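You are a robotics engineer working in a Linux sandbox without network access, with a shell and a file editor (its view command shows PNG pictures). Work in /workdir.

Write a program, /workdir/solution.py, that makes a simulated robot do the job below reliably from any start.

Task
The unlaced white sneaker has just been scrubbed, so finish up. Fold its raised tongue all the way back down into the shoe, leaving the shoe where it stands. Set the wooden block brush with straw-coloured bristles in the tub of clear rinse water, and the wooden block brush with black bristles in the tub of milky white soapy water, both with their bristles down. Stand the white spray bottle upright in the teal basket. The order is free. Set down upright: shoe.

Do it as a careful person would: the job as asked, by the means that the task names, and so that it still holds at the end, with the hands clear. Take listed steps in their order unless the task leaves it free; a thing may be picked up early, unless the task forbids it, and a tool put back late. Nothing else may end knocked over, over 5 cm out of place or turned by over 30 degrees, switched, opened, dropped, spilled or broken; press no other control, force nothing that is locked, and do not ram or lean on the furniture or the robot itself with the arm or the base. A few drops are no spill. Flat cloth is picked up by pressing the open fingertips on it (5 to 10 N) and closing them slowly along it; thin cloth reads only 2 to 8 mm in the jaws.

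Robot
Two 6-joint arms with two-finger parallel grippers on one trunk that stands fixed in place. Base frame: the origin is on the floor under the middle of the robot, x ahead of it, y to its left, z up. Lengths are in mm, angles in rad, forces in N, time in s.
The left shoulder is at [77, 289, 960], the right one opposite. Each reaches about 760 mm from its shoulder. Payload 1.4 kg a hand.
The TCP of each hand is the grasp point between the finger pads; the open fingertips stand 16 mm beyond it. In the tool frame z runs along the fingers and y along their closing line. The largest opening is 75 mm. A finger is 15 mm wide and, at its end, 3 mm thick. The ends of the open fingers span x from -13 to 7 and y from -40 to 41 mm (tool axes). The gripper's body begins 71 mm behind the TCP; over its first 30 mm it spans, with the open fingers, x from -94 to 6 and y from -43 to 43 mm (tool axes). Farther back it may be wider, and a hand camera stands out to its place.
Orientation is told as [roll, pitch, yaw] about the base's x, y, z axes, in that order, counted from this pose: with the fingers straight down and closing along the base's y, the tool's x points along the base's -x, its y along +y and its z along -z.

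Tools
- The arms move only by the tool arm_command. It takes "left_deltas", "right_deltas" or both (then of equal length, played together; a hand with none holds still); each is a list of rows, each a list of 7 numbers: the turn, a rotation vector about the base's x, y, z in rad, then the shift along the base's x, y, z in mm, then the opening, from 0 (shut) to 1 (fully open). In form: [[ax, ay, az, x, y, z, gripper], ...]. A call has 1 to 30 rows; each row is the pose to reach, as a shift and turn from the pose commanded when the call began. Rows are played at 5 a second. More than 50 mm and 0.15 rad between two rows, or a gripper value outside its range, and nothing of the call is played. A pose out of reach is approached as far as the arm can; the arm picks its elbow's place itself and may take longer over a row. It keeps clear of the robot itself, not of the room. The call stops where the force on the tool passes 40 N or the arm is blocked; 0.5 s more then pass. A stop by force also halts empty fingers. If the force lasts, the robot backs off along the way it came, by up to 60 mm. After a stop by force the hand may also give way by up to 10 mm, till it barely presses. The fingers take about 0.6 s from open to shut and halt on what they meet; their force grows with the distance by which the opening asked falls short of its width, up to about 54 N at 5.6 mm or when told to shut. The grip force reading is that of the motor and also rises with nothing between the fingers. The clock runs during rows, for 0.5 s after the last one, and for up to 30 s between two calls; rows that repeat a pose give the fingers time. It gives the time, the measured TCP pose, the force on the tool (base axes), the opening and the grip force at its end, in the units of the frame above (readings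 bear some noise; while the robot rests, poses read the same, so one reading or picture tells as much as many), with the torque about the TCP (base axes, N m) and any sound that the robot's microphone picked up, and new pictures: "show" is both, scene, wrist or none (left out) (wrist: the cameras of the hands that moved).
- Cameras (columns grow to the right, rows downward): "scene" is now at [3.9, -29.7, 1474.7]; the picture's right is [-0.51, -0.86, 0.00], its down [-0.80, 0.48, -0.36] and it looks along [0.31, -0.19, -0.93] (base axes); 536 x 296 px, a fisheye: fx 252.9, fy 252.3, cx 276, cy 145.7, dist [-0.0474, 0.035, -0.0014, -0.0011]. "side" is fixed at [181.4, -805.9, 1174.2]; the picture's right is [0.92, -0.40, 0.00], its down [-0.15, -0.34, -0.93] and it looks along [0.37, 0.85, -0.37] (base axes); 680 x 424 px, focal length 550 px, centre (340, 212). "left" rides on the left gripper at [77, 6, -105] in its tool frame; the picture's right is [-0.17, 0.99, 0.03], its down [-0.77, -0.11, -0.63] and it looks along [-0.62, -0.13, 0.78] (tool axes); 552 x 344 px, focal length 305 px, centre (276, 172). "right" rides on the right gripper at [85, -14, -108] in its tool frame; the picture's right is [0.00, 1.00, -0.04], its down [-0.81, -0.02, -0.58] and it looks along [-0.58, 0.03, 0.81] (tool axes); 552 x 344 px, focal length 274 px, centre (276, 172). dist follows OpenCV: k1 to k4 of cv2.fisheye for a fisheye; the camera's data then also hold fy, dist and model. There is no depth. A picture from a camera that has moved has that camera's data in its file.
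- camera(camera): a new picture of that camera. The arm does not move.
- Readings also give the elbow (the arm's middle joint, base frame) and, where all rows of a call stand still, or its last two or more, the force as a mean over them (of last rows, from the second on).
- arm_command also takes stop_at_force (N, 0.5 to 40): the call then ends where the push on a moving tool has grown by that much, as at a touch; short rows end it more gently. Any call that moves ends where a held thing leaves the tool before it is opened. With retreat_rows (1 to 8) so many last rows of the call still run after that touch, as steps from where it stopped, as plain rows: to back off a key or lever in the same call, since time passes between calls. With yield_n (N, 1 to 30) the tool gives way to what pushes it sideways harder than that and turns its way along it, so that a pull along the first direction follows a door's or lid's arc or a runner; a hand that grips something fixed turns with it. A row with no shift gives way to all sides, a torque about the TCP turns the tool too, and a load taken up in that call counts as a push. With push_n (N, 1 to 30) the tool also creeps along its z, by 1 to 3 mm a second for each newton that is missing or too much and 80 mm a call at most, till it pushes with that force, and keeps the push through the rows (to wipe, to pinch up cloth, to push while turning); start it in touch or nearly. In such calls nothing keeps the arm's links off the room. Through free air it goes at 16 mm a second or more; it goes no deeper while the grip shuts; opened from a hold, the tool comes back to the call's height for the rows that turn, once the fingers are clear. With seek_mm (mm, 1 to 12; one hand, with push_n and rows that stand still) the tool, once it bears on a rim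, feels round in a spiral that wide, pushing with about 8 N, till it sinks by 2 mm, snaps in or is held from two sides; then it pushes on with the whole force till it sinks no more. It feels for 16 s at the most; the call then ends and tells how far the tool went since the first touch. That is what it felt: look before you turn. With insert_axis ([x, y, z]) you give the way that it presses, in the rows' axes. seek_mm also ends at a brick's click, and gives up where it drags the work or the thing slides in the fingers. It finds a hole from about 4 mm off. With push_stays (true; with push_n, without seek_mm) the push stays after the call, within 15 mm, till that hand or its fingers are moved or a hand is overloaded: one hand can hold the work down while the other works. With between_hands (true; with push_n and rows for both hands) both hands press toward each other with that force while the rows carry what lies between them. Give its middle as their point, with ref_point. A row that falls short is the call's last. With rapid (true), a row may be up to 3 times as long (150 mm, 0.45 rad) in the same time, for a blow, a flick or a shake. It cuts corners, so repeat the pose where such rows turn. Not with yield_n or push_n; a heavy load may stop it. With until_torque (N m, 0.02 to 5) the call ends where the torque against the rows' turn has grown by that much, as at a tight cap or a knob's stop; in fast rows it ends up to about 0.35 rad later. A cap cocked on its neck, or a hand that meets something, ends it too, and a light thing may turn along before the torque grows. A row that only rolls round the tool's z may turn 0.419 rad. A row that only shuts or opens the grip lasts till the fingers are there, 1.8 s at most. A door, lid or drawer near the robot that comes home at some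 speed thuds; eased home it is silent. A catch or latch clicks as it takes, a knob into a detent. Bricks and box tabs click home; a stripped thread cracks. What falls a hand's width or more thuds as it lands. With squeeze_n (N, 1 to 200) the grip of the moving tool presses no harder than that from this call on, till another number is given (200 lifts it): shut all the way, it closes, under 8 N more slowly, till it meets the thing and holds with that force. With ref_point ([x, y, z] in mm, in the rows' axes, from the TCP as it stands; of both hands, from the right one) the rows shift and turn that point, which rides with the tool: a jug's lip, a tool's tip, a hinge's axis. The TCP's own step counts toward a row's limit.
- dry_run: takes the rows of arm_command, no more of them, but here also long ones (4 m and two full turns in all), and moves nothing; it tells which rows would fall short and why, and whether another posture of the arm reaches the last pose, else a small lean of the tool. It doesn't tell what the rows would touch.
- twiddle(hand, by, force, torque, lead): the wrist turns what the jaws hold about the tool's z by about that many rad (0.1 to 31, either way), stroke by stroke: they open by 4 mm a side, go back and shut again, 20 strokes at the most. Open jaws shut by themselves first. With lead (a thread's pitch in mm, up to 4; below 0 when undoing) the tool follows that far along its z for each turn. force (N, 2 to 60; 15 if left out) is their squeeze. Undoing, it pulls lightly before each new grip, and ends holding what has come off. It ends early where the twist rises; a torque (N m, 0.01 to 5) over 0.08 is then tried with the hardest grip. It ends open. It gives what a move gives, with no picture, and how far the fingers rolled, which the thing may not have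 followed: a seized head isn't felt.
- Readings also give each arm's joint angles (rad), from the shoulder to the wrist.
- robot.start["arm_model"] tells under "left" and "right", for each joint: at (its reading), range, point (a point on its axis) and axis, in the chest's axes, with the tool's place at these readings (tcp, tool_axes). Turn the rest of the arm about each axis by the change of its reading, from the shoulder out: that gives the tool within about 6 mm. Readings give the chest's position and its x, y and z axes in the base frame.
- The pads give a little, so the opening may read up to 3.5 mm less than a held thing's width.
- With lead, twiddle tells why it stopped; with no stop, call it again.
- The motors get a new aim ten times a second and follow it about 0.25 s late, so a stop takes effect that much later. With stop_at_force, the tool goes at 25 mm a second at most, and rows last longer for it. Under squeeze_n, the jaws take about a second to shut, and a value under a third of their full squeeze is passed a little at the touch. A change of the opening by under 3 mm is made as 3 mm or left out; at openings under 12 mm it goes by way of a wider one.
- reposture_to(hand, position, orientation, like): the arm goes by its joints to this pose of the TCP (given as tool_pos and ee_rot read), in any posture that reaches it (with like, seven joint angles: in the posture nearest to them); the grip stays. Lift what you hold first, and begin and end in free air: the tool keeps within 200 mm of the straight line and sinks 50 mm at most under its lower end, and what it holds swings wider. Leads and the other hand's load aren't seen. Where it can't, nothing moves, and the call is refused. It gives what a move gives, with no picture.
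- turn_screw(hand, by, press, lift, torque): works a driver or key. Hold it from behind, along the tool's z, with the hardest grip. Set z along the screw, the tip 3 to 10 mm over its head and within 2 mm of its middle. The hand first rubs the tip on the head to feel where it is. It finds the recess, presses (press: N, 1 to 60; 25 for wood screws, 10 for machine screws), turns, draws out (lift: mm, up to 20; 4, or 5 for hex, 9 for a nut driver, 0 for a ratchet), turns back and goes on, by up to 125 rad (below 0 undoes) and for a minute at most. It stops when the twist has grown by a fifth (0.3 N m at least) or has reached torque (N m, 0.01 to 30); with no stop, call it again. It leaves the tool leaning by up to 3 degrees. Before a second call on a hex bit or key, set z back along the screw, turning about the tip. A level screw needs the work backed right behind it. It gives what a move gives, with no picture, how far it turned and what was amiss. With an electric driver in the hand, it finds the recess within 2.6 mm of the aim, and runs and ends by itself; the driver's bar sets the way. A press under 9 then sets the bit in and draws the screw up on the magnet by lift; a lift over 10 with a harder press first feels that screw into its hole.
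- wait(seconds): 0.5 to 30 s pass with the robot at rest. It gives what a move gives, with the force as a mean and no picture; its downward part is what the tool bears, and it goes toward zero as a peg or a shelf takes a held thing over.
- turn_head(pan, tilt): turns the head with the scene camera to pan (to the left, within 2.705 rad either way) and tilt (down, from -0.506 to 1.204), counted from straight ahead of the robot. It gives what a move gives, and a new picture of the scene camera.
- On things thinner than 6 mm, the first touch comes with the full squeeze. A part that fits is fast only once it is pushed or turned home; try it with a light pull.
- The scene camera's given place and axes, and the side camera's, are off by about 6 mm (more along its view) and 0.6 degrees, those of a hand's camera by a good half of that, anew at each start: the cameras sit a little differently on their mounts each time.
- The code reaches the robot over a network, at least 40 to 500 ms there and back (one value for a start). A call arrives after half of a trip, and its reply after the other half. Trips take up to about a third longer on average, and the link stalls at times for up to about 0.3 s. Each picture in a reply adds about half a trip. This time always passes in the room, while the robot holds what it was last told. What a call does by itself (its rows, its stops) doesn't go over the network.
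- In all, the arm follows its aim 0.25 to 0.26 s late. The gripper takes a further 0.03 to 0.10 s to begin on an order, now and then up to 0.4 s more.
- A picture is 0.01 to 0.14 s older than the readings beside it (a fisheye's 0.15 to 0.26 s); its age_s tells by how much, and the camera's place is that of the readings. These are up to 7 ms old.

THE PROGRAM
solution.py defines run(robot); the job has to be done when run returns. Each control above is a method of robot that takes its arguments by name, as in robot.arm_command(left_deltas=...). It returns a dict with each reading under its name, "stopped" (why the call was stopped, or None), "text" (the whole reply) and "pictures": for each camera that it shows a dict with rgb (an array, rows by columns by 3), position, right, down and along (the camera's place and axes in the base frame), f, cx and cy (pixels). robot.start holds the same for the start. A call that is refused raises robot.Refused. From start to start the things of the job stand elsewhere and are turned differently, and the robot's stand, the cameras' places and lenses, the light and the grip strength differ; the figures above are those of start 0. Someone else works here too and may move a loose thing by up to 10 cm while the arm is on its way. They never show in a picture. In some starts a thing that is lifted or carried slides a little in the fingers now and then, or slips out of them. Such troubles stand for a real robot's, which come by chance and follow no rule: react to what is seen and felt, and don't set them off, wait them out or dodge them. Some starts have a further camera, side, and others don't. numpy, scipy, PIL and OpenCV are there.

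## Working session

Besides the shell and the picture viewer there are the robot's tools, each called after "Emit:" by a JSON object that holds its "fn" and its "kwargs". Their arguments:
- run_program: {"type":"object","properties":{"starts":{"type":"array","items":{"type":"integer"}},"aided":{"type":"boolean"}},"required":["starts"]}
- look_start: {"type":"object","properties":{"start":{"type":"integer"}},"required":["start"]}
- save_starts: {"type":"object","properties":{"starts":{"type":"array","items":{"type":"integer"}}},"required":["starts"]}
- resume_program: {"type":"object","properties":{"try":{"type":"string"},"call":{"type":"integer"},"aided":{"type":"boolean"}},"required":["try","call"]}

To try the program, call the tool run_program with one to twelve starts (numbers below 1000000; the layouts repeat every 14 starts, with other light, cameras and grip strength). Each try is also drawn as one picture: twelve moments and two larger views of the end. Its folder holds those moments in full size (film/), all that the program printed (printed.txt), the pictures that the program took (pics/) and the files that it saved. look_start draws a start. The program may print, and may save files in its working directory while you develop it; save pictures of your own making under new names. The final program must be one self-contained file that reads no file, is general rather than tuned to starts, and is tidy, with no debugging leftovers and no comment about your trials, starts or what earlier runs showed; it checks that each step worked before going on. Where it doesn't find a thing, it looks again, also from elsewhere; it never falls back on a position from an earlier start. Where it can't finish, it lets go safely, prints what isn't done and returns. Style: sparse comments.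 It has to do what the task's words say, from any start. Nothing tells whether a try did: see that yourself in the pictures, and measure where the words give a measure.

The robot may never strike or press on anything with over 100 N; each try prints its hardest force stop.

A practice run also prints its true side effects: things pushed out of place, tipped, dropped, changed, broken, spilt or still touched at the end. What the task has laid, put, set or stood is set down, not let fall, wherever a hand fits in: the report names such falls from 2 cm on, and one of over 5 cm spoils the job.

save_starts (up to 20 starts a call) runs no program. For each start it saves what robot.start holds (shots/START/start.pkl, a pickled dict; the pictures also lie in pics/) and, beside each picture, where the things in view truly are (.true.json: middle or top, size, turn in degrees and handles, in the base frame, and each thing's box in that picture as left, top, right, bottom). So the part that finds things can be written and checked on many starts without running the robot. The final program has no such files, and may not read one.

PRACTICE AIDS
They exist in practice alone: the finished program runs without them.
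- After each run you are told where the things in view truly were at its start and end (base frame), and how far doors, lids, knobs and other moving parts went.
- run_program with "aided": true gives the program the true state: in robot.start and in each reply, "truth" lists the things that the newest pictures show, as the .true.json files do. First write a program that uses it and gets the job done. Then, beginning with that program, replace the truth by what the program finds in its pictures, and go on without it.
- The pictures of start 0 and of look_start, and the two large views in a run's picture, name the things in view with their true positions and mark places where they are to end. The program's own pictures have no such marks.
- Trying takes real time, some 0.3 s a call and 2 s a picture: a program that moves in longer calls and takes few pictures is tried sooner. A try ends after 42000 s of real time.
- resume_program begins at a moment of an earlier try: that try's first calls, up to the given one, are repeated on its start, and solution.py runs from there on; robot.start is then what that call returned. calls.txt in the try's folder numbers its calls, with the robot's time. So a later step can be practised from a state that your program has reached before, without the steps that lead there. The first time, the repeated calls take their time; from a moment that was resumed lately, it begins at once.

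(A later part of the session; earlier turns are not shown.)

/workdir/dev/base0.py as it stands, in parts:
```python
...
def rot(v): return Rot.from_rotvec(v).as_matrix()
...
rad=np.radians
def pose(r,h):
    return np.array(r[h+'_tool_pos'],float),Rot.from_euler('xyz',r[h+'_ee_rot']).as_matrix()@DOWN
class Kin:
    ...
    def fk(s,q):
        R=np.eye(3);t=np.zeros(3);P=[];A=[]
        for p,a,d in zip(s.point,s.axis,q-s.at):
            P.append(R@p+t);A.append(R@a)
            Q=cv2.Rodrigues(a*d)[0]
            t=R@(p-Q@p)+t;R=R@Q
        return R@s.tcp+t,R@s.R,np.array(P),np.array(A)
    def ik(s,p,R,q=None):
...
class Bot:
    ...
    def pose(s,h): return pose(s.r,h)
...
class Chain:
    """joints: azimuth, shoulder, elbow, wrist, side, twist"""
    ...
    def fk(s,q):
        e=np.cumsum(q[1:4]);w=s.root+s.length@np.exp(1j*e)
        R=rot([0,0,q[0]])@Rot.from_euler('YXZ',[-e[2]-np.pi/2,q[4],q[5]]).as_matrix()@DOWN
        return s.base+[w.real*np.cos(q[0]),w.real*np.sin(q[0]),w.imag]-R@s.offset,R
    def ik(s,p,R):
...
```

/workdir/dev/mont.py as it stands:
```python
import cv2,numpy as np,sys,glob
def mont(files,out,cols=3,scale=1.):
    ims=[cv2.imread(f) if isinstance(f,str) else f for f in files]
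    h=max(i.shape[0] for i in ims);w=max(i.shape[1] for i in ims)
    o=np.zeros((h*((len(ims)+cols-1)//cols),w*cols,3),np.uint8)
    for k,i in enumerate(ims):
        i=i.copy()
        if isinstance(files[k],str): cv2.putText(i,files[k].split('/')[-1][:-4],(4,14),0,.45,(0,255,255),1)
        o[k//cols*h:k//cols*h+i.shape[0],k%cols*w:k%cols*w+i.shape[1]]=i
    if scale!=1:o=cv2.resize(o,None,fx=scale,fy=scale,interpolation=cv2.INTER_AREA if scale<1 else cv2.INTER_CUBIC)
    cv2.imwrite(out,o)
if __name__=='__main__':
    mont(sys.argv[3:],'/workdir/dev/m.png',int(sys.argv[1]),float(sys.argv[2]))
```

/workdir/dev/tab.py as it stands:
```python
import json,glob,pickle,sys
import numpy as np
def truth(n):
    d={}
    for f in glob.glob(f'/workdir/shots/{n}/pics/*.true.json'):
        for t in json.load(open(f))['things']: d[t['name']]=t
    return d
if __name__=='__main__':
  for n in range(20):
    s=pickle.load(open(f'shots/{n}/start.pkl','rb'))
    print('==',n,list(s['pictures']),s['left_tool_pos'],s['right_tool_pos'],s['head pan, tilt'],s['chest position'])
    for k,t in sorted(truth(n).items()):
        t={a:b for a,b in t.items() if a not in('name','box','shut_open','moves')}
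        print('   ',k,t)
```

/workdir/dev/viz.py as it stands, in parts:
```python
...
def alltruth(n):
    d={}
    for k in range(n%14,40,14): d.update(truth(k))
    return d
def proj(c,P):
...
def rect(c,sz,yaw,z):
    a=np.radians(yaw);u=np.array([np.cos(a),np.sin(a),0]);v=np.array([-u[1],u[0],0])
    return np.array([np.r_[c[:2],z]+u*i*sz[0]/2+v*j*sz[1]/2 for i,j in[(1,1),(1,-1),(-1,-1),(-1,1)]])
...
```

View /workdir/dev/m.png

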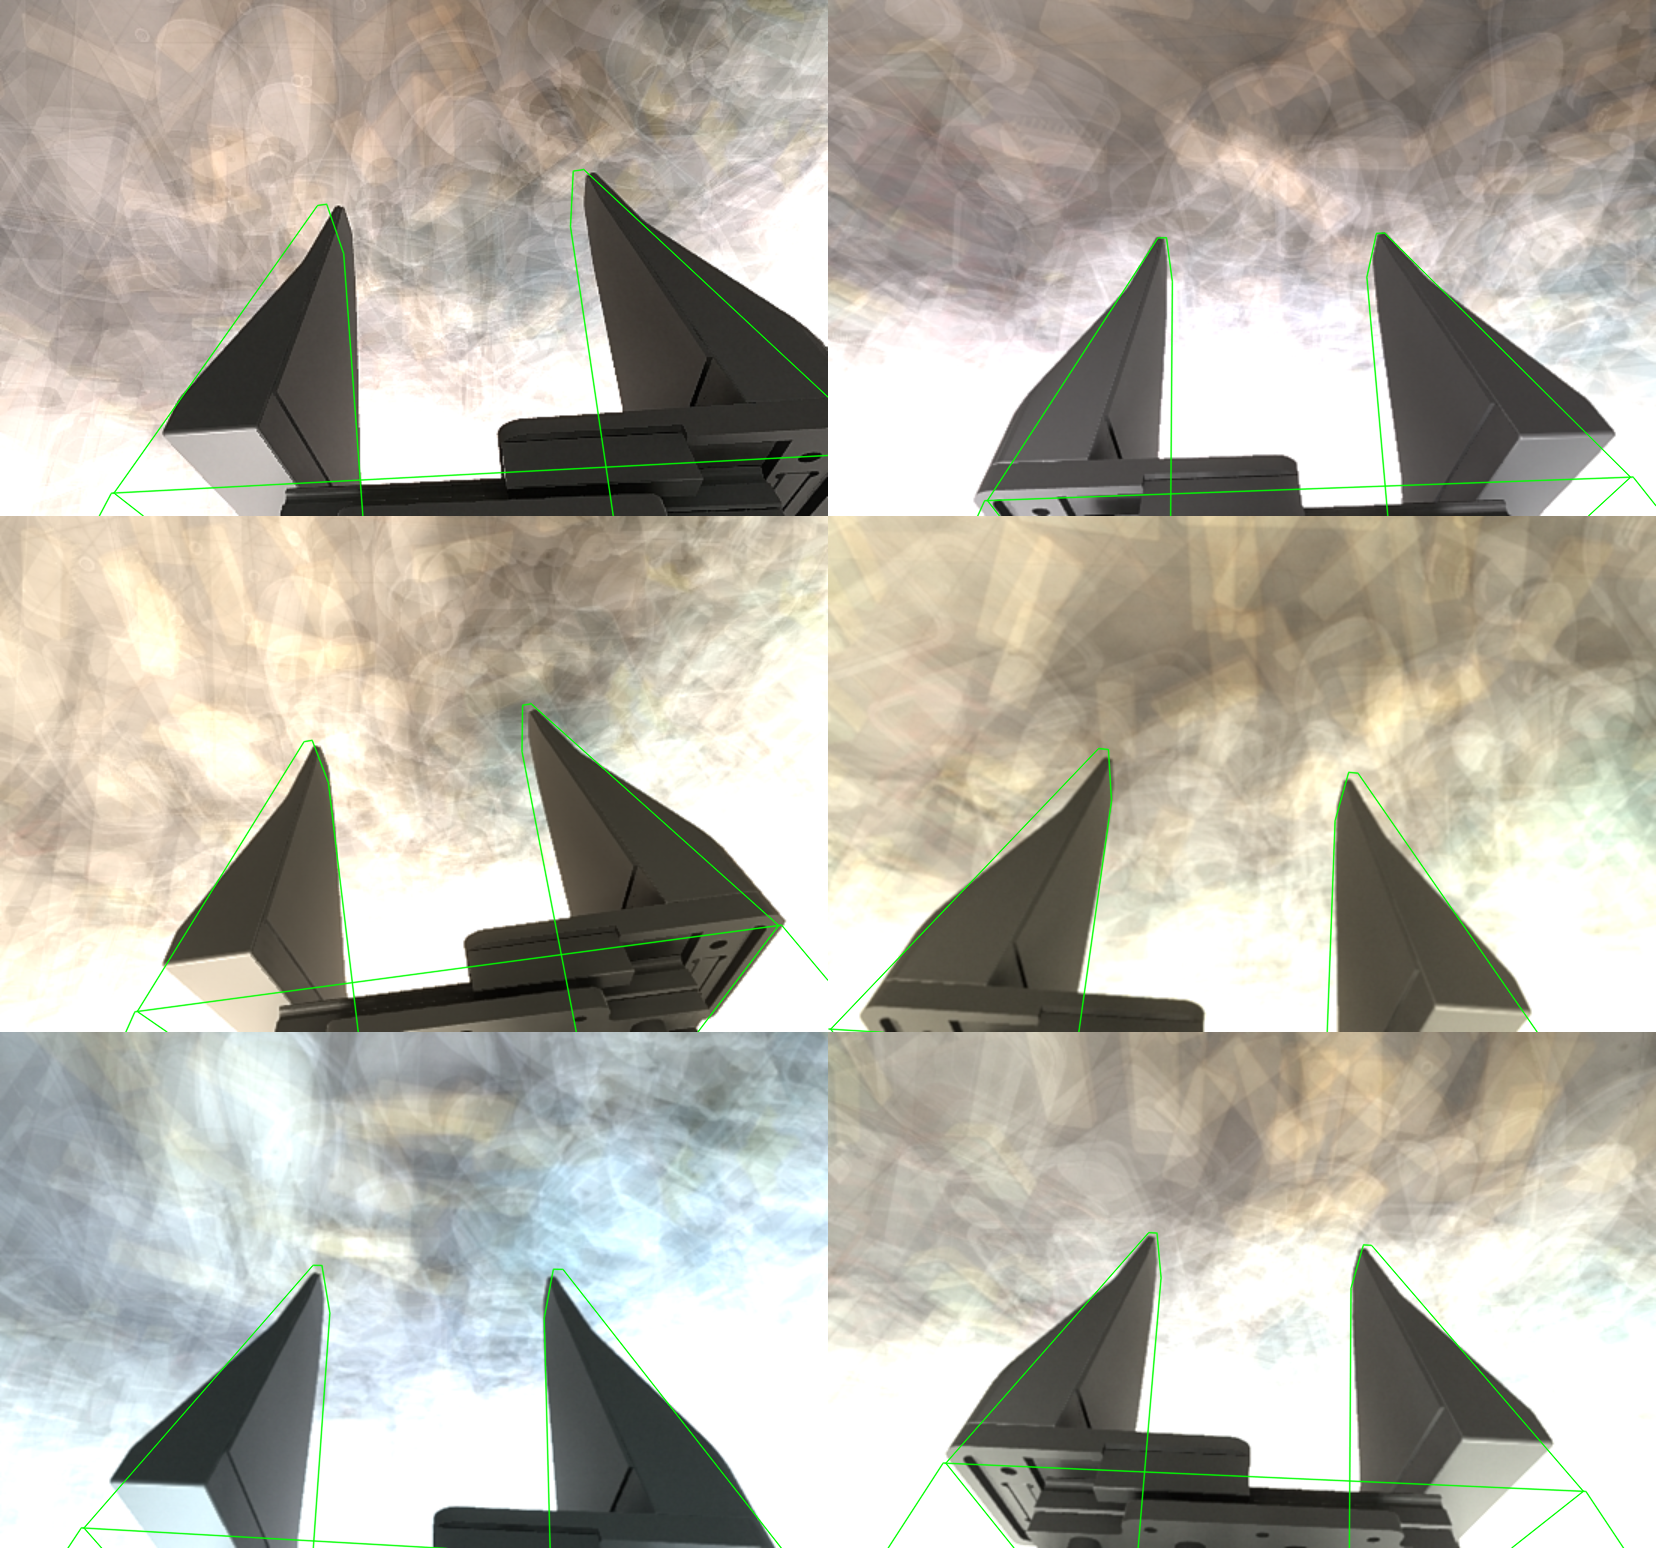

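```bash
cd /workdir/dev; cat > ba.py <<'E'
from base0 import *
from viz import *
from scipy.optimize import least_squares
from scipy.sparse import lil_matrix
def hulls(w):
    H=[]
    for s in(1,-1):
        H.append(np.array([[x,s*(w/2+y),z] for x,y,z in [(7,0,16),(7,3,16),(-13,0,16),(-13,3,16),(7,0,-71),(7,24,-71),(7,21,-50),(-94,0,-71),(-94,24,-71)]]))
    H.append(np.array([[x,y,z] for x in(7,-94) for y in(-60,60) for z in (-64,-90)]))
    return H
def fmask(r,h):
    p,R=pose(r,h);c=r['pictures'][h];m=np.zeros(c['rgb'].shape[:2],np.uint8)
    for H in hulls(75): cv2.fillConvexPoly(m,cv2.convexHull(proj(c,p+H@R.T).astype(np.int32)),1)
    return cv2.dilate(m,cv2.getStructuringElement(cv2.MORPH_ELLIPSE,(31,31)))==0
def moved(c,d):
    Q=rot(d[:3]);o=dict(c);o['position']=c['position']+d[3:]
    for k in('right','down','along'):o[k]=Q@c[k]
    return o
def hit(c,uv,z):
    d=np.c_[(uv-[c['cx'],c['cy']])/c['f'],np.ones(len(uv))]@np.array([c['right'],c['down'],c['along']])
    return c['position']+d*((z-c['position'][2])/d[:,2])[:,None]
RES=1.5
gx,gy=np.meshgrid(np.arange(150,1000,RES),np.arange(-700,500,RES),indexing='ij')
def ortho(c,m,z):
    uv=proj(c,np.c_[gx.ravel(),gy.ravel(),np.full(gx.size,z)]).astype(np.float32).reshape(*gx.shape,2)-.5
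    g=np.log(c['rgb'].astype(np.float32).mean(2)+10)
    o=cv2.remap(g,uv,None,cv2.INTER_LINEAR);k=cv2.remap(m.astype(np.uint8),uv,None,cv2.INTER_NEAREST)
    k&=np.hypot(gx-c['position'][0],gy-c['position'][1])<1.7*(c['position'][2]-z)
    return o,k
def woodmask(rgb):
    f=cv2.GaussianBlur(rgb.astype(np.float32),(0,0),.7)
    f=f/np.median((f/(f.mean(2,keepdims=True)+1)).reshape(-1,3),0)
    m=((f[...,0]-f[...,2])>.2*f[...,0]+5)&(f[...,0]>f[...,1]*1.05)
    return cv2.morphologyEx(m.astype(np.uint8),cv2.MORPH_OPEN,np.ones((5,5),np.uint8))
def solve(n):
    L=pickle.load(open(f'../runs/004_start{n}/log.pkl','rb'));T=alltruth(n)
    z=T['pale shoe brush']['foot_top_z'][0]
    V=[(h,r) for t,r in L if t=='shot' for h in r['pictures']]
    C0=[r['pictures'][h] for h,r in V];M=[fmask(r,h) for h,r in V]
    D=np.zeros((len(V),6))
    # anchors: truth boxes of the brushes
    for it in range(3):
        C=[moved(c,d) for c,d in zip(C0,D)]
        O=[]
        for c,m in zip(C,M):
            m=m.astype(np.uint8).copy()
            for k,t in T.items():
                if 'foot_top_z' in t:
                    P=np.vstack([rect(t['centre'],np.array(t['size'])+10,t['yaw'],zz) for zz in t['foot_top_z']])
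                    if it and ((P-c['position'])@c['along']).min()>10: cv2.fillConvexPoly(m,cv2.convexHull(proj(c,P).astype(np.int32)),0)
            O.append(ortho(c,m,z))
        sift=cv2.SIFT_create(2000,contrastThreshold=.01)
        F=[]
        for o,k in O:
            kf=k.astype(np.float32)
            hp=(cv2.GaussianBlur(o*kf,(0,0),.8)/(cv2.GaussianBlur(kf,(0,0),.8)+1e-3)-cv2.GaussianBlur(o*kf,(0,0),12)/(cv2.GaussianBlur(kf,(0,0),12)+1e-3))*kf
            im=(128+120*np.tanh(hp*4)).astype(np.uint8)
            kp=sift.detect(im,cv2.erode(k,np.ones((9,9),np.uint8)))
            seen={}
            for q in kp: q.angle=0; seen[q.pt]=q
            kp,de=sift.compute(im,list(seen.values()))
            F.append((np.array([q.pt for q in kp]).reshape(-1,2),de))
        I=[];J=[];A=[];B=[]
        bf=cv2.BFMatcher()
        for i in range(len(V)):
            for j in range(i):
                if len(F[i][0])<10 or len(F[j][0])<10: continue
                mk=(np.linalg.norm(F[i][0][:,None]-F[j][0],axis=2)<(50,20,20)[it]).astype(np.uint8)
                mm=[m[0] for m in bf.knnMatch(F[i][1],F[j][1],2,mk) if len(m)==2 and m[0].distance<.7*m[1].distance]
                if len(mm)<10: continue
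                a=F[i][0][[m.queryIdx for m in mm]];b=F[j][0][[m.trainIdx for m in mm]]
                H,ok=cv2.findHomography(a,b,cv2.RANSAC,1.5)
                if H is None or ok.sum()<10: continue
                ok=np.flatnonzero(ok);ok=np.random.permutation(ok)[:25]
                w=lambda a:np.c_[150+a[ok,1]*RES,-700+a[ok,0]*RES,np.full(len(ok),z)]
                A.append(proj(C[i],w(a)));B.append(proj(C[j],w(b)));I+=[i]*len(ok);J+=[j]*len(ok)
        A=np.vstack(A);B=np.vstack(B);I=np.array(I);J=np.array(J)
        AI=[];AP=[];AU=[]
        for i,c in enumerate(C):
            nn,lab,st,ce=cv2.connectedComponentsWithStats(woodmask(c['rgb']))
            for k in('pale shoe brush','black bristle brush'):
                t=T[k];top=z+t['size'][2]
                P=np.vstack([rect(t['centre'],t['size'],t['yaw'],zz) for zz in(top,top-.45*t['size'][2])])
                uv=proj(c,P)
                if uv.min()<5 or uv[:,0].max()>546 or uv[:,1].max()>338 or not M[i][uv[:,1].astype(int),uv[:,0].astype(int)].all(): continue
                mo=cv2.moments(cv2.convexHull(uv.astype(np.float32)));cc=np.array([mo['m10'],mo['m01']])/mo['m00']
                for q in range(1,nn):
                    if np.linalg.norm(ce[q]-cc)<35 and .85<st[q,4]/mo['m00']<1.15:
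                        AI.append(i);AP.append(P.mean(0));AU.append(ce[q]+.5+proj(c,P.mean(0))[0]-cc)
        AI=np.array(AI);AP=np.array(AP);AU=np.array(AU)
        ray=lambda I,U:np.array([np.r_[(u-[276,172])/C0[i]['f'],1]@np.array([C0[i]['right'],C0[i]['down'],C0[i]['along']]) for i,u in zip(I,U)])
        ra,rb,rc=ray(I,A),ray(J,B),ray(AI,AU);P0=np.array([c['position'] for c in C0])
        def hj(I,r,zz):
            d=Rot.from_rotvec(D[I,:3]).apply(r);p=P0[I]+D[I,3:];s=(zz-p[:,2])/d[:,2];v=d*s[:,None]
            Pm=np.zeros((len(I),2,3));Pm[:,0,0]=Pm[:,1,1]=1;Pm[:,:,2]=-d[:,:2]/d[:,2:]
            Jm=np.zeros((len(I),2,len(V),6));Jm[np.arange(len(I)),:,I,3:]=Pm;Jm[np.arange(len(I)),:,I,:3]=np.cross(v[:,None,:],Pm)
            return (p+v)[:,:2],Jm.reshape(len(I),2,-1)
        for k in range(15):
            a,Ja=hj(I,ra,z);b,Jb=hj(J,rb,z);c,Jc=hj(AI,rc,AP[:,2])
            e=np.vstack([a-b,c-AP[:,:2]]);Jm=np.vstack([Ja-Jb,Jc]);sg=max(1,20*.6**k)
            w=1/np.sqrt(1+(e**2).sum(1)/sg**2)
            Jw=(Jm*w[:,None,None]).reshape(-1,D.size);ew=(e*w[:,None]).ravel();pr=np.tile([1/.08**2]*3+[1/20**2]*3,len(V))
            Hs=Jw.T@Jw+np.diag(pr)
            d=np.linalg.solve(Hs,-Jw.T@ew-pr*D.ravel()).reshape(-1,6)
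            D[:,3:]+=d[:,3:];D[:,:3]=(Rot.from_rotvec(d[:,:3])*Rot.from_rotvec(D[:,:3])).as_rotvec()
        print(n,it,len(A),np.median(np.linalg.norm(a-b,axis=1)),len(AI),np.median(np.linalg.norm(c-AP[:,:2],axis=1)))
    sd=np.sqrt(np.diag(np.linalg.inv(Hs))).reshape(-1,6)
    pickle.dump((D,sd),open(f'ba{n}.pkl','wb'))
if __name__=='__main__':
    for n in map(int,sys.argv[1:]): solve(n)
E
time (OMP_NUM_THREADS=1 python3 ba.py 0 1 & OMP_NUM_THREADS=1 python3 ba.py 5 9; wait)
cat > t2.py <<'E'
from ba import *
for n in [0]:
    L=pickle.load(open(f'../runs/004_start{n}/log.pkl','rb'));D,sd=pickle.load(open(f'ba{n}.pkl','rb'))
    V=[(h,r) for t,r in L if t=='shot' for h in r['pictures']]
    for (h,r),d,s in zip(V,D,sd):
        p,R=pose(r,h);c=r['pictures'][h]['position'];q,_=Chain(L[0][1],h).ik(p,R)
        dp=c+d[3:]+rot(d[:3])@(p-c)-p;A=rot([0,0,-q[0]])
        print(h[0],np.degrees(q).astype(int),'tool',np.degrees(R.T@d[:3]),R.T@dp,'arm',np.degrees(A@d[:3]),A@dp,'%.1f'%s[3:].max())
E
python3 t2.py
```

```text
0 0 14991 0.08022163555603602 16 200.12000265811832
5 0 8100 0.9465436304152476 12 51.479815846234985Traceback (most recent call last):
  File "/workdir/dev/ba.py", line 110, in <module>
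    for n in map(int,sys.argv[1:]): solve(n)
                                    ~~~~~^^^
  File "/workdir/dev/ba.py", line 77, in solve
    A=np.vstack(A);B=np.vstack(B);I=np.array(I);J=np.array(J)
    return _nx.concatenate(arrs, 0, dtype=dtype, casting=casting)
           ~~~~~~~~~~~~~~~^^^^^^^^^^^^^^^^^^^^^^^^^^^^^^^^^^^^^^^
ValueError: need at least one array to concatenate
Traceback (most recent call last):
  File "/workdir/dev/ba.py", line 110, in <module>
    for n in map(int,sys.argv[1:]): solve(n)
                                    ~~~~~^^^
  File "/workdir/dev/ba.py", line 99, in solve
    a,Ja=hj(I,ra,z);b,Jb=hj(J,rb,z);c,Jc=hj(AI,rc,AP[:,2])
                                                  ~~^^^^^
IndexError: too many indices for array: array is 1-dimensional, but 2 were indexed

real	1m3.105s
user	1m57.828s
sys	0m6.379s
Traceback (most recent call last):
  File "/workdir/dev/t2.py", line 3, in <module>
    L=pickle.load(open(f'../runs/004_start{n}/log.pkl','rb'));D,sd=pickle.load(open(f'ba{n}.pkl','rb'))
                                                                               ~~~~^^^^^^^^^^^^^^^^^^^
FileNotFoundError: [Errno 2] No such file or directory: 'ba0.pkl'
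```

```bash
cd /workdir/dev; python3 - <<'E'
s=open('ba.py').read()
s=s.replace("""            e=np.vstack([a-b,c-AP[:,:2]]);Jm=np.vstack([Ja-Jb,Jc]);sg=max(1,20*.6**k)
""","""            hh=(P0[I,2]+D[I,5]+P0[J,2]+D[J,5])/2-z
            Jd=Ja-Jb;ar=np.arange(len(I))
            Jd[ar,:,I*6+5]-=(a-b)/hh[:,None]/2;Jd[ar,:,J*6+5]-=(a-b)/hh[:,None]/2
            sc=400/hh
            e=np.vstack([(a-b)*sc[:,None],3*(c-AP[:,:2])]);Jm=np.vstack([Jd*sc[:,None,None],3*Jc]);sg=max(1,20*.6**k)*np.r_[np.ones(len(a)),np.full(len(c),6)]
""")
open('ba.py','w').write(s)
E
time (OMP_NUM_THREADS=1 python3 ba.py 0 1 & OMP_NUM_THREADS=1 python3 ba.py 5 9; wait); python3 t2.py
```

```text
5 0 8100 1.3337452927631828 12 0.5298899891774924
5 1 8730 1.2302033601153393 15 0.49737428542724305
5 2 8468 1.2583465255610795 15 0.4675814151262289
9 0 8984 1.2760375847193575 24 1.2815607010027563
9 1 11790 1.204811156522675 21 1.4272303075450872
9 2 11643 1.2179315657008767 21 1.5635140059292134
0 0 14991 1.1189012473669602 16 0.5116653118900336
0 1 15889 1.0863602131106147 14 1.053122999905336
0 2 15797 1.0651521393247987 15 1.159825052408838
1 0 10108 1.0449772280286327 10 0.611085052186684
1 1 13967 0.9852680978779244 14 0.7687055050677056
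1 2 13799 1.0089388716440424 14 0.8048504496035251
r [ 35  67 -63 -89  -8 -52] tool [-0.5 -5.2  0.4] [-1.3  8.3 -1.6] arm [-3.8 -3.6 -0.1] [7.3 4.2 1.6] 0.4
r [ -1  85 -80 -91   8   1] tool [ 3.6 -3.2 -0.8] [-3.7 -1.7  0.5] arm [-3.6 -3.4  0. ] [ 3.8 -1.6 -0.6] 0.4
r [ 28  81 -82 -98   6  10] tool [ 4.4 -3.2 -0.5] [-8.   0.1  2. ] arm [-3.7 -3.9  0.6] [ 7.5  1.7 -2.9] 0.5
r [  0  68 -56 -89   5   2] tool [ 3.3 -3.1 -0.5] [-4.3  1.4 -0.9] arm [-3.2 -3.3 -0.4] [3.9 1.5 1.9] 0.5
r [-17  96 -92 -74  13  44] tool [ 4.1 -0.2 -0.7] [-0.4 -3.5 -3.8] arm [-2.7 -3.1 -0.9] [ 1.5 -3.   3.9] 0.6
r [ -3  58 -48 -90   2  20] tool [ 4.2 -2.  -0.1] [-3.7  0.3 -1.6] arm [-3.2 -3.4 -0.6] [3.  1.5 2.2] 0.5
r [ 16  51 -42 -94 -12 -38] tool [ 0.5 -5.   0.7] [-3.5  4.6 -1.8] arm [-3.5 -3.6 -0.2] [5.5 1.8 1.9] 0.4
r [ 22  81 -87 -72   5  46] tool [ 4.9  0.  -0.2] [-7.2 -1.1 -2.6] arm [-3.2 -3.5 -0.8] [5.  4.3 4.1] 0.5
r [ 34  69 -70 -79  -4 -24] tool [ 1.9 -4.8  0.3] [-5.5  7.4 -1.2] arm [-3.7 -3.6 -0.6] [7.8 4.6 2.2] 0.5
r [  3  95 -91 -88   5  31] tool [ 4.6 -1.3 -0.5] [-4.3 -2.  -1.6] arm [-3.3 -3.5 -0.1] [4.5 0.4 2.1] 0.6
r [ -4  97 -92 -74  -4  14] tool [ 3.6 -2.6  0.1] [-5.3 -2.  -4.9] arm [-2.7 -3.4 -0.9] [ 3.5 -0.2  6.6] 0.6
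r [ 16  68 -70 -68  19  26] tool [ 4.4 -1.1 -0.8] [-6.5  1.7  0.4] arm [-3.1 -3.  -1.3] [4.4 4.3 2.7] 0.5
r [ -15   97 -114  -60   15   58] tool [ 4.1  0.8 -1. ] [ 0.5 -2.6 -2.8] arm [-2.8 -3.2 -0.4] [ 1.4 -2.4  2.6] 0.5
r [   4   83 -108  -53    0   -8] tool [ 2.7 -4.   0.1] [-4.7 -0.5 -1.9] arm [-3.2 -3.6 -0.7] [ 4.1 -1.2  2.8] 0.4
r [   2   93 -118  -50  -10  -30] tool [ 0.7 -4.7  0.4] [-5.4  0.1 -3.1] arm [-3.  -3.7 -0.4] [ 3.7 -2.   4.6] 0.4
r [  -2   84 -117  -51   -9   49] tool [ 4.9 -0.2  0.3] [-2.7 -2.4 -4.3] arm [-3.  -3.8  0. ] [3.2 1.2 4.5] 0.4
r [ -16   76 -108  -56    5   15] tool [ 4.2 -2.3 -0.7] [-2.3 -3.4  0.5] arm [-3.4 -3.4  0.3] [ 3.1 -2.6 -0.7] 0.4
r [  7  65 -85 -68  -3  26] tool [ 4.6 -1.8  0.1] [-5.  -0.1 -1.9] arm [-3.3 -3.7 -0. ] [4.5 2.3 1.9] 0.4
r [   9   88 -118  -44  -10   -3] tool [ 3.  -3.9  0.8] [-5.8 -0.3 -3.9] arm [-3.1 -3.8 -1. ] [4.5 0.1 5.5] 0.4
r [ 13  46 -52 -86  -1 -10] tool [ 3.  -4.2  0. ] [-4.8  3.2  1.1] arm [-3.8 -3.5  0.2] [ 5.3  2.3 -1.4] 0.4
l [ -5  96 -86 -80  -4 -23] tool [-0.2  0.3 -0.6] [ 5.2 -4.1 -2.2] arm [0.1 0.3 0.6] [-6.8 -1.4  0.2] 0.8
l [-51  65 -57 -89   9  -1] tool [-0.5  0.7 -0.3] [ 2.7 -5.2 -2.8] arm [0.5 0.6 0.5] [-3.1 -5.5  1.5] 0.9
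l [-41  73 -79 -87  11 -15] tool [-0.2  0.2 -0.3] [ 3.1 -5.6 -3. ] arm [0.2 0.1 0.3] [-4.3 -5.1  2.3] 0.8
l [-23  70 -63 -87   1  27] tool [-0.7 -0.3 -0.3] [ 5.9 -4.5 -3.1] arm [0.7 0.  0.4] [-3.5 -6.8  2.3] 0.7
l [-59  55 -36 -96  -5 -25] tool [-0.6  0.9 -0.5] [ 3.2 -3.9  0.2] arm [0.8 0.6 0.7] [-4.4 -2.1 -1. ] 0.7
l [-27  58 -53 -87   5  50] tool [-0.8  0.2 -0.3] [ 3.8 -4.1 -3.4] arm [0.3 0.7 0.4] [ 0.3 -5.8  2.9] 1.0
l [-33  83 -88 -58  -1  -9] tool [-0.8  0.6 -0.3] [ 4.3 -5.1 -3. ] arm [0.7 0.4 0.7] [-5.9 -4.3  0.5] 0.9
l [-51  66 -60 -90   3 -36] tool [-0.   0.8 -0.6] [ 3.1 -4.7 -4. ] arm [0.5 0.6 0.7] [-5.5 -2.2  3.4] 1.1
l [-14  69 -56 -92  -1 -19] tool [-0.4  0.4 -0.4] [ 5.1 -6.3 -3.6] arm [0.5 0.3 0.5] [-7.5 -4.1  2.5] 0.7
l [-41  58 -51 -85   4  47] tool [-0.9  0.2 -0.5] [ 2.  -3.4 -2.5] arm [0.4 0.7 0.6] [ 0.7 -4.   2.4] 0.5
l [-24  87 -82 -91   8 -11] tool [-0.3  0.4 -0.5] [ 3.2 -7.3 -5. ] arm [0.4 0.3 0.6] [-4.8 -7.2  3.7] 1.9
l [-17  75 -73 -89  -6 -10] tool [-0.7 -0.2 -0.4] [ 6.  -6.7 -2.7] arm [ 0.6 -0.3  0.4] [-7.2 -5.1  3.1] 1.2
l [-42  88 -85 -68  -6 -33] tool [-0.5  0.8 -0.4] [ 3.8 -5.6 -1.8] arm [0.6 0.5 0.7] [-6.6 -2.4 -0.8] 0.8
l [-29  74 -64 -84  -1 -40] tool [-0.   0.7 -0.3] [ 3.1 -6.2 -5.4] arm [0.4 0.5 0.4] [-7.6 -2.5  3.6] 0.9
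l [-60  67 -55 -84   0 -15] tool [-0.5  1.  -0.3] [ 2.1 -5.2 -0.6] arm [0.7 0.8 0.5] [-3.5 -4.4 -0.4] 0.7
l [-45  67 -68 -84  -9 -39] tool [-0.4  0.8 -0.5] [ 1.7 -4.7 -0.8] arm [0.8 0.5 0.5] [-4.4 -2.4  0.9] 0.8
l [-44  70 -71 -78   2  33] tool [-0.9  0.  -0.2] [ 4.5 -5.5 -1.8] arm [0.7 0.5 0.4] [-1.  -7.1  1.3] 0.4
l [-15  83 -78 -78   3  25] tool [-0.8 -0.1 -0.4] [ 6.4 -5.8 -5.2] arm [0.6 0.2 0.6] [-4.4 -8.3  3.5] 1.3
l [-26  70 -68 -78 -21 -44] tool [-0.5  0.3 -0.6] [ 6.  -5.  -0.7] arm [0.4 0.1 0.7] [-7.7  0.8 -1.4] 0.9
l [-42  54 -45 -74   2  -5] tool [-0.7  0.8 -0.3] [ 4.1 -4.6 -1.9] arm [0.5 0.7 0.6] [-4.8 -4.2 -0.4] 0.6
real	3m35.880s
user	6m29.595s
sys	0m11.214s
```

```bash
cd /workdir/dev; cat > t2.py <<'E'
from ba import *
def axes(k,q):
    Z=rot([0,0,q[0]]);e=np.cumsum(q[1:4]);pts=k.root+np.r_[0,np.cumsum(k.length*np.exp(1j*e))]
    P=[k.base]+[k.base+Z@[w.real,0,w.imag] for w in pts];P.append(P[-1])
    R=k.fk(q)[1];n=Z[:,1]
    return np.array(P),np.array([[0,0,1],n,n,n,Z@rot([0,-e[2]-np.pi/2,0])[:,0],-R[:,2]])
for n in [0,1,5,9]:
    L=pickle.load(open(f'../runs/004_start{n}/log.pkl','rb'));D,sd=pickle.load(open(f'ba{n}.pkl','rb'))
    V=[(h,r) for t,r in L if t=='shot' for h in r['pictures']]
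    for H in('right','left'):
      X=[];Y=[];XP=[];YP=[];XQ=[]
      for (h,r),d,s in zip(V,D,sd):
        if h!=H or s[3:].max()>2.5: continue
        k=Chain(L[0][1],h)
        p,R=pose(r,h);c=r['pictures'][h]['position'];q,_=k.ik(p,R)
        dp=c+d[3:]+rot(d[:3])@(p-c)-p;Z=rot([0,0,q[0]])
        P,A=axes(k,q)
        X.append(np.c_[A[[0,1,4]].T,R]);Y.append(np.degrees(d[:3]))
        XP.append(np.c_[Z,R]);YP.append(dp)
        XQ.append(np.c_[np.cross(A,p-P)[:5].T*rad(1),R*4])
      X=np.vstack(X);Y=np.hstack(Y);XP=np.vstack(XP);YP=np.hstack(YP);XQ=np.vstack(XQ)
      f=lambda X,Y,l:np.linalg.solve(X.T@X+l*np.eye(X.shape[1]),X.T@Y)
      a=f(X,Y,.05);b=f(XP,YP,.3);c=f(XQ,YP,3)
      rms=lambda e:np.sqrt((e.reshape(-1,3)**2).mean(0))
      print(n,H[0],len(Y)//3,'rot',a,'res',np.round(rms(Y-X@a),2).tolist(),'pos',b,rms(YP-XP@b),'J',c,rms(YP-XQ@c))
E
python3 t2.py
```

```text
0 r 20 rot [ 1.2 -3.2 -3.4  0.1 -0.3  1.1] res [0.15, 0.16, 0.16] pos [ 4.2 -0.  -0.1 -0.7  1.  -2.4] [1.1 2.5 2.3] J [ 1.1  0.2  0.1 -1.2 -2.1 -0.2  0.3 -0.9] [1.  2.  1.4]
0 l 20 rot [ 0.8  0.4  0.4 -0.  -0.   0.3] res [0.21, 0.22, 0.11] pos [-0.6 -1.1 -0.6  3.4 -4.  -3.1] [1.3 1.1 1.4] J [-0.   0.3 -0.   0.2 -0.2  0.8 -1.1 -1. ] [1.3 1.1 1.3]
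1 r 19 rot [-0.3 -0.2  2.2  0.1  0.1  5.5] res [0.42, 0.24, 0.21] pos [ 3.   1.8 -7.   0.6  3.3  2. ] [3.2 5.5 3. ] J [-0.9  0.8 -0.4 -0.5  2.3  0.4  0.9  1.6] [3.5 5.3 3. ]
1 l 18 rot [ 0.4 -0.7  1.5  0.   0.2 -3. ] res [0.17, 0.16, 0.11] pos [  6.7  -4.4 -11.9  -1.6  -3.4   1.8] [3.2 3.2 1.2] J [ 0.2  1.6  0.2 -1.8 -1.8 -0.3 -0.9  0.6] [3.2 3.2 1.8]
5 r 20 rot [ 0.4 -0.1 -0.4 -0.1 -0.   1.8] res [0.17, 0.18, 0.18] pos [ 2.4  1.9 -9.  -3.3  1.4  1. ] [2.9 3.1 2.6] J [-0.4  1.   0.1 -0.9  1.2 -0.6  0.5  1. ] [3.1 3.1 2.6]
5 l 13 rot [ 0.1 -0.9  0.9  0.1 -0.2 -0.9] res [0.1, 0.18, 0.16] pos [10.5 -3.9 -9.7 -0.8 -0.4  0.4] [1.8 2.4 1.4] J [-0.4  1.8 -0.5 -2.1 -0.3 -0.1 -0.3  0.1] [1.6 2.6 1.9]
9 r 20 rot [ 0.5 -0.6  0.5  0.3  0.3  1.7] res [0.35, 0.23, 0.17] pos [ 1.6 -0.9  0.5  0.4  2.2 -3.2] [1.1 1.2 0.9] J [ 0.1  0.1 -0.2 -0.2 -0.4  0.1  0.5 -0.8] [1.1 1.2 0.9]
9 l 19 rot [ 0.3 -1.4  1.9 -0.4  0.3 -0.6] res [0.25, 0.22, 0.19] pos [ 0.5 -1.5 -2.1  3.1  0.1 -6.2] [1.3 2.1 1.7] J [-0.7  0.3  0.7 -0.5  0.8  0.5  0.1 -2.1] [1.3 1.7 1.6]
```

```bash
cd /workdir/dev; python3 -c "
import cv2,numpy as np
from mont import mont
ims=[]
for n,r in [(0,'004'),(1,'004'),(5,'004'),(9,'004')]:
    i=cv2.imread(f'../runs/{r}_start{n}/pics/003_scene.png')[50:230,130:420]
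    ims.append(cv2.resize(i,None,fx=3,fy=3,interpolation=cv2.INTER_CUBIC))
mont(ims,'m.png',2)
ims=[]
for n,x,y in [(1,230,150),(3,190,130),(8,240,110),(4,220,170)]:
    i=cv2.imread(f'../shots/{n}/pics/000_side.png')[y:y+250,x:x+360]
    ims.append(cv2.resize(i,None,fx=2.4,fy=2.4,interpolation=cv2.INTER_CUBIC))
mont(ims,'m2.png',2)
"
```

```text
[ WARN:0@0.022] global loadsave.cpp:275 findDecoder imread_('../runs/004_start5/pics/003_scene.png'): can't open/read file: check file path/integrity
Traceback (most recent call last):
  File "<string>", line 6, in <module>
    i=cv2.imread(f'../runs/{r}_start{n}/pics/003_scene.png')[50:230,130:420]
      ~~~~~~~~~~~~~~~~~~~~~~~~~~~~~~~~~~~~~~~~~~~~~~~~~~~~~~^^^^^^^^^^^^^^^^
TypeError: 'NoneType' object is not subscriptable
```

View /workdir/dev/m.png

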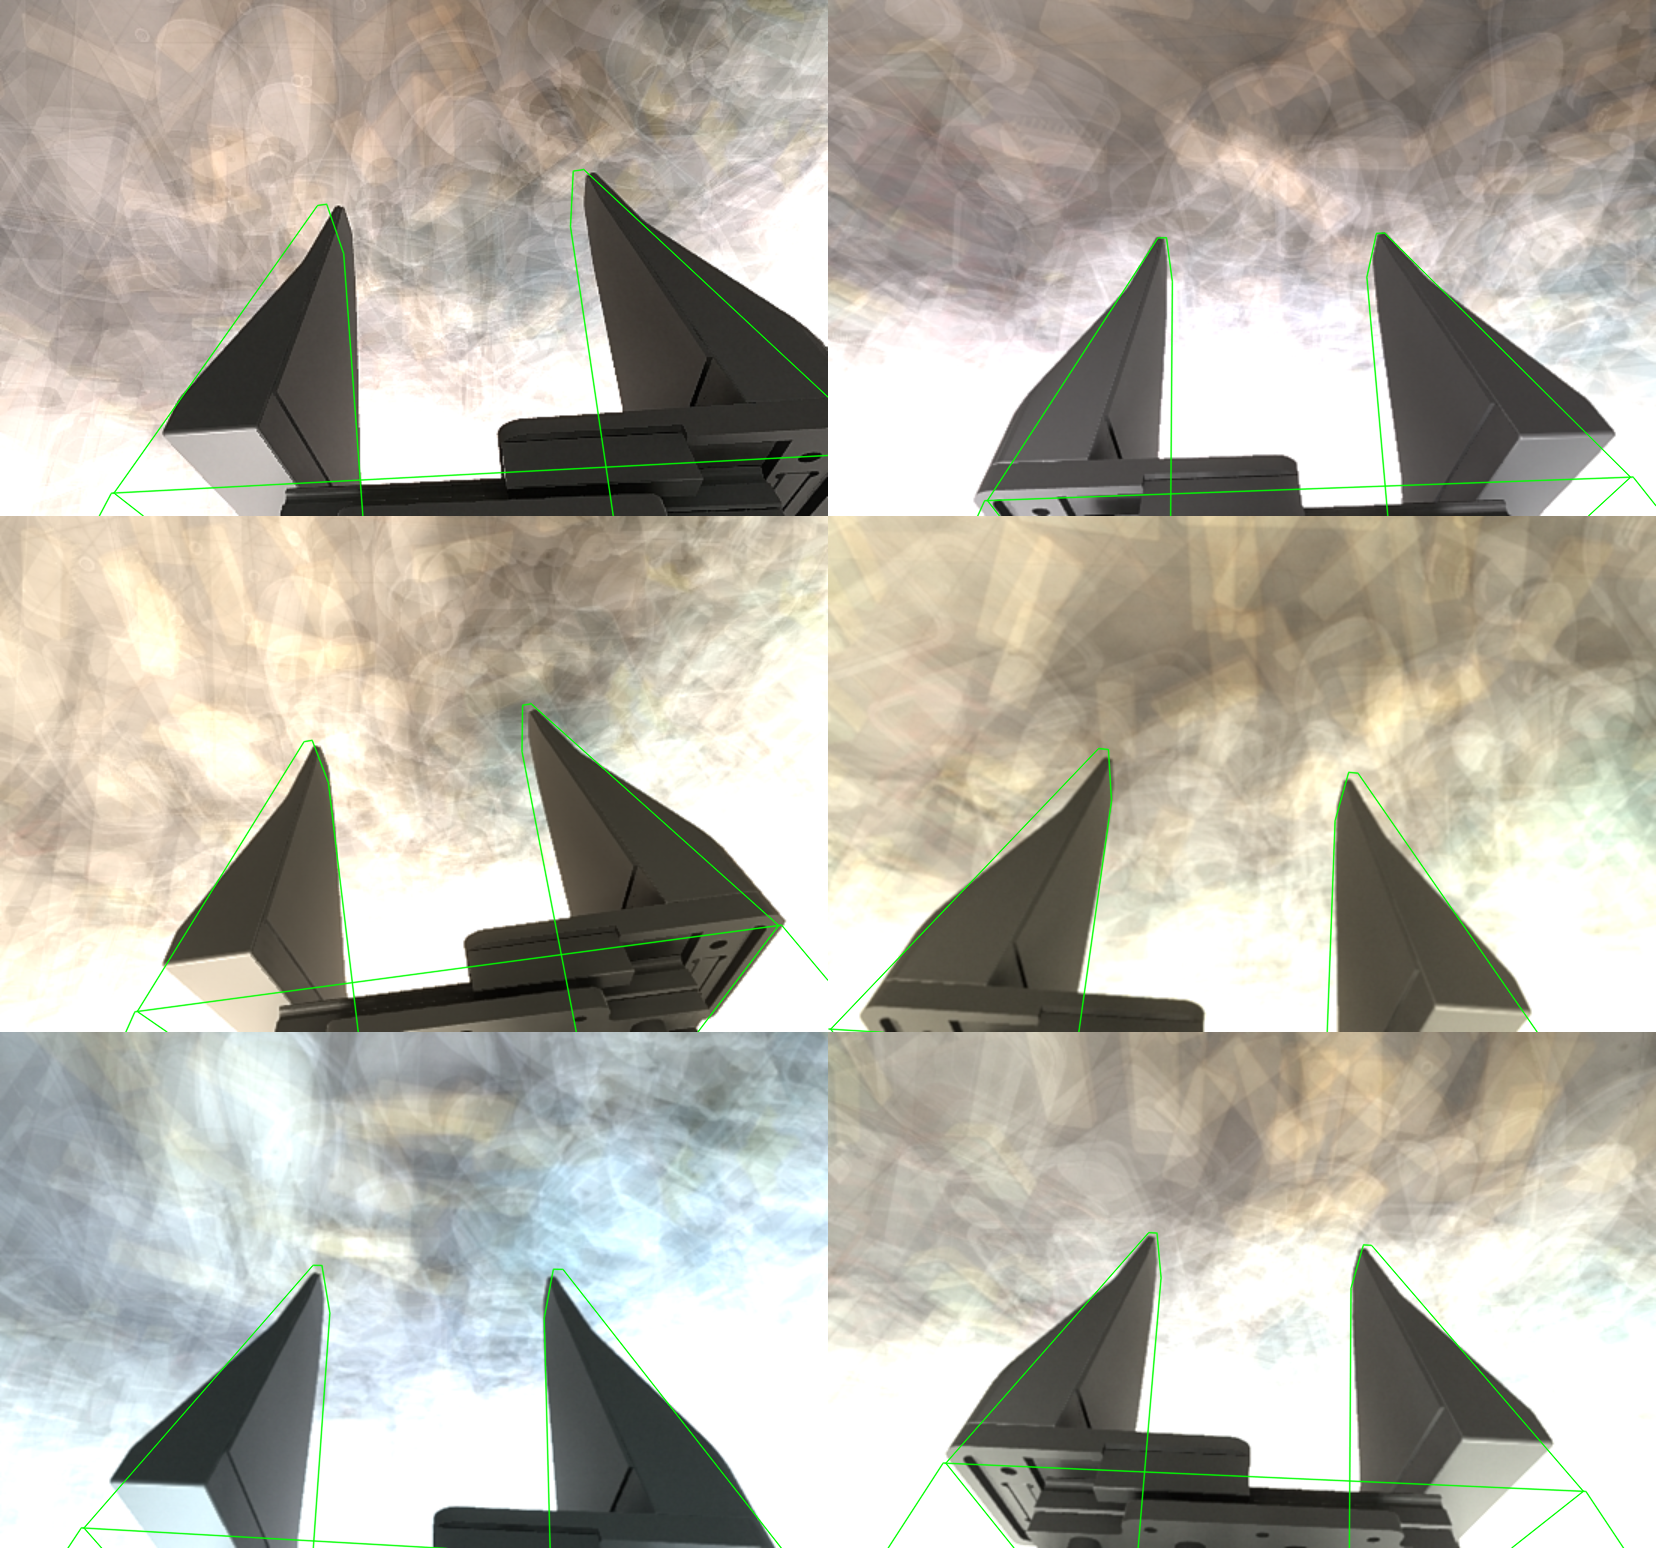

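View /workdir/dev/m2.png

```text
The path /workdir/dev/m2.png does not exist. Please provide a valid path.
```

```bash
cd /workdir/dev; rm m.png; python3 -c "
import cv2,numpy as np,glob
from mont import mont
ims=[]
for n,r in [(0,'004'),(5,'004')]:
    i=cv2.imread(sorted(glob.glob(f'../runs/{r}_start{n}/pics/*_scene.png'))[1])[50:230,130:420]
    ims.append(cv2.resize(i,None,fx=2.5,fy=2.5,interpolation=cv2.INTER_CUBIC))
for n,x,y in [(1,230,160),(3,160,140)]:
    i=cv2.imread(f'../shots/{n}/pics/000_side.png')[y:y+225,x:x+360]
    ims.append(cv2.resize(i,None,fx=2,fy=2,interpolation=cv2.INTER_CUBIC))
mont(ims,'m.png',2)
"
```

```text
(no output)
```

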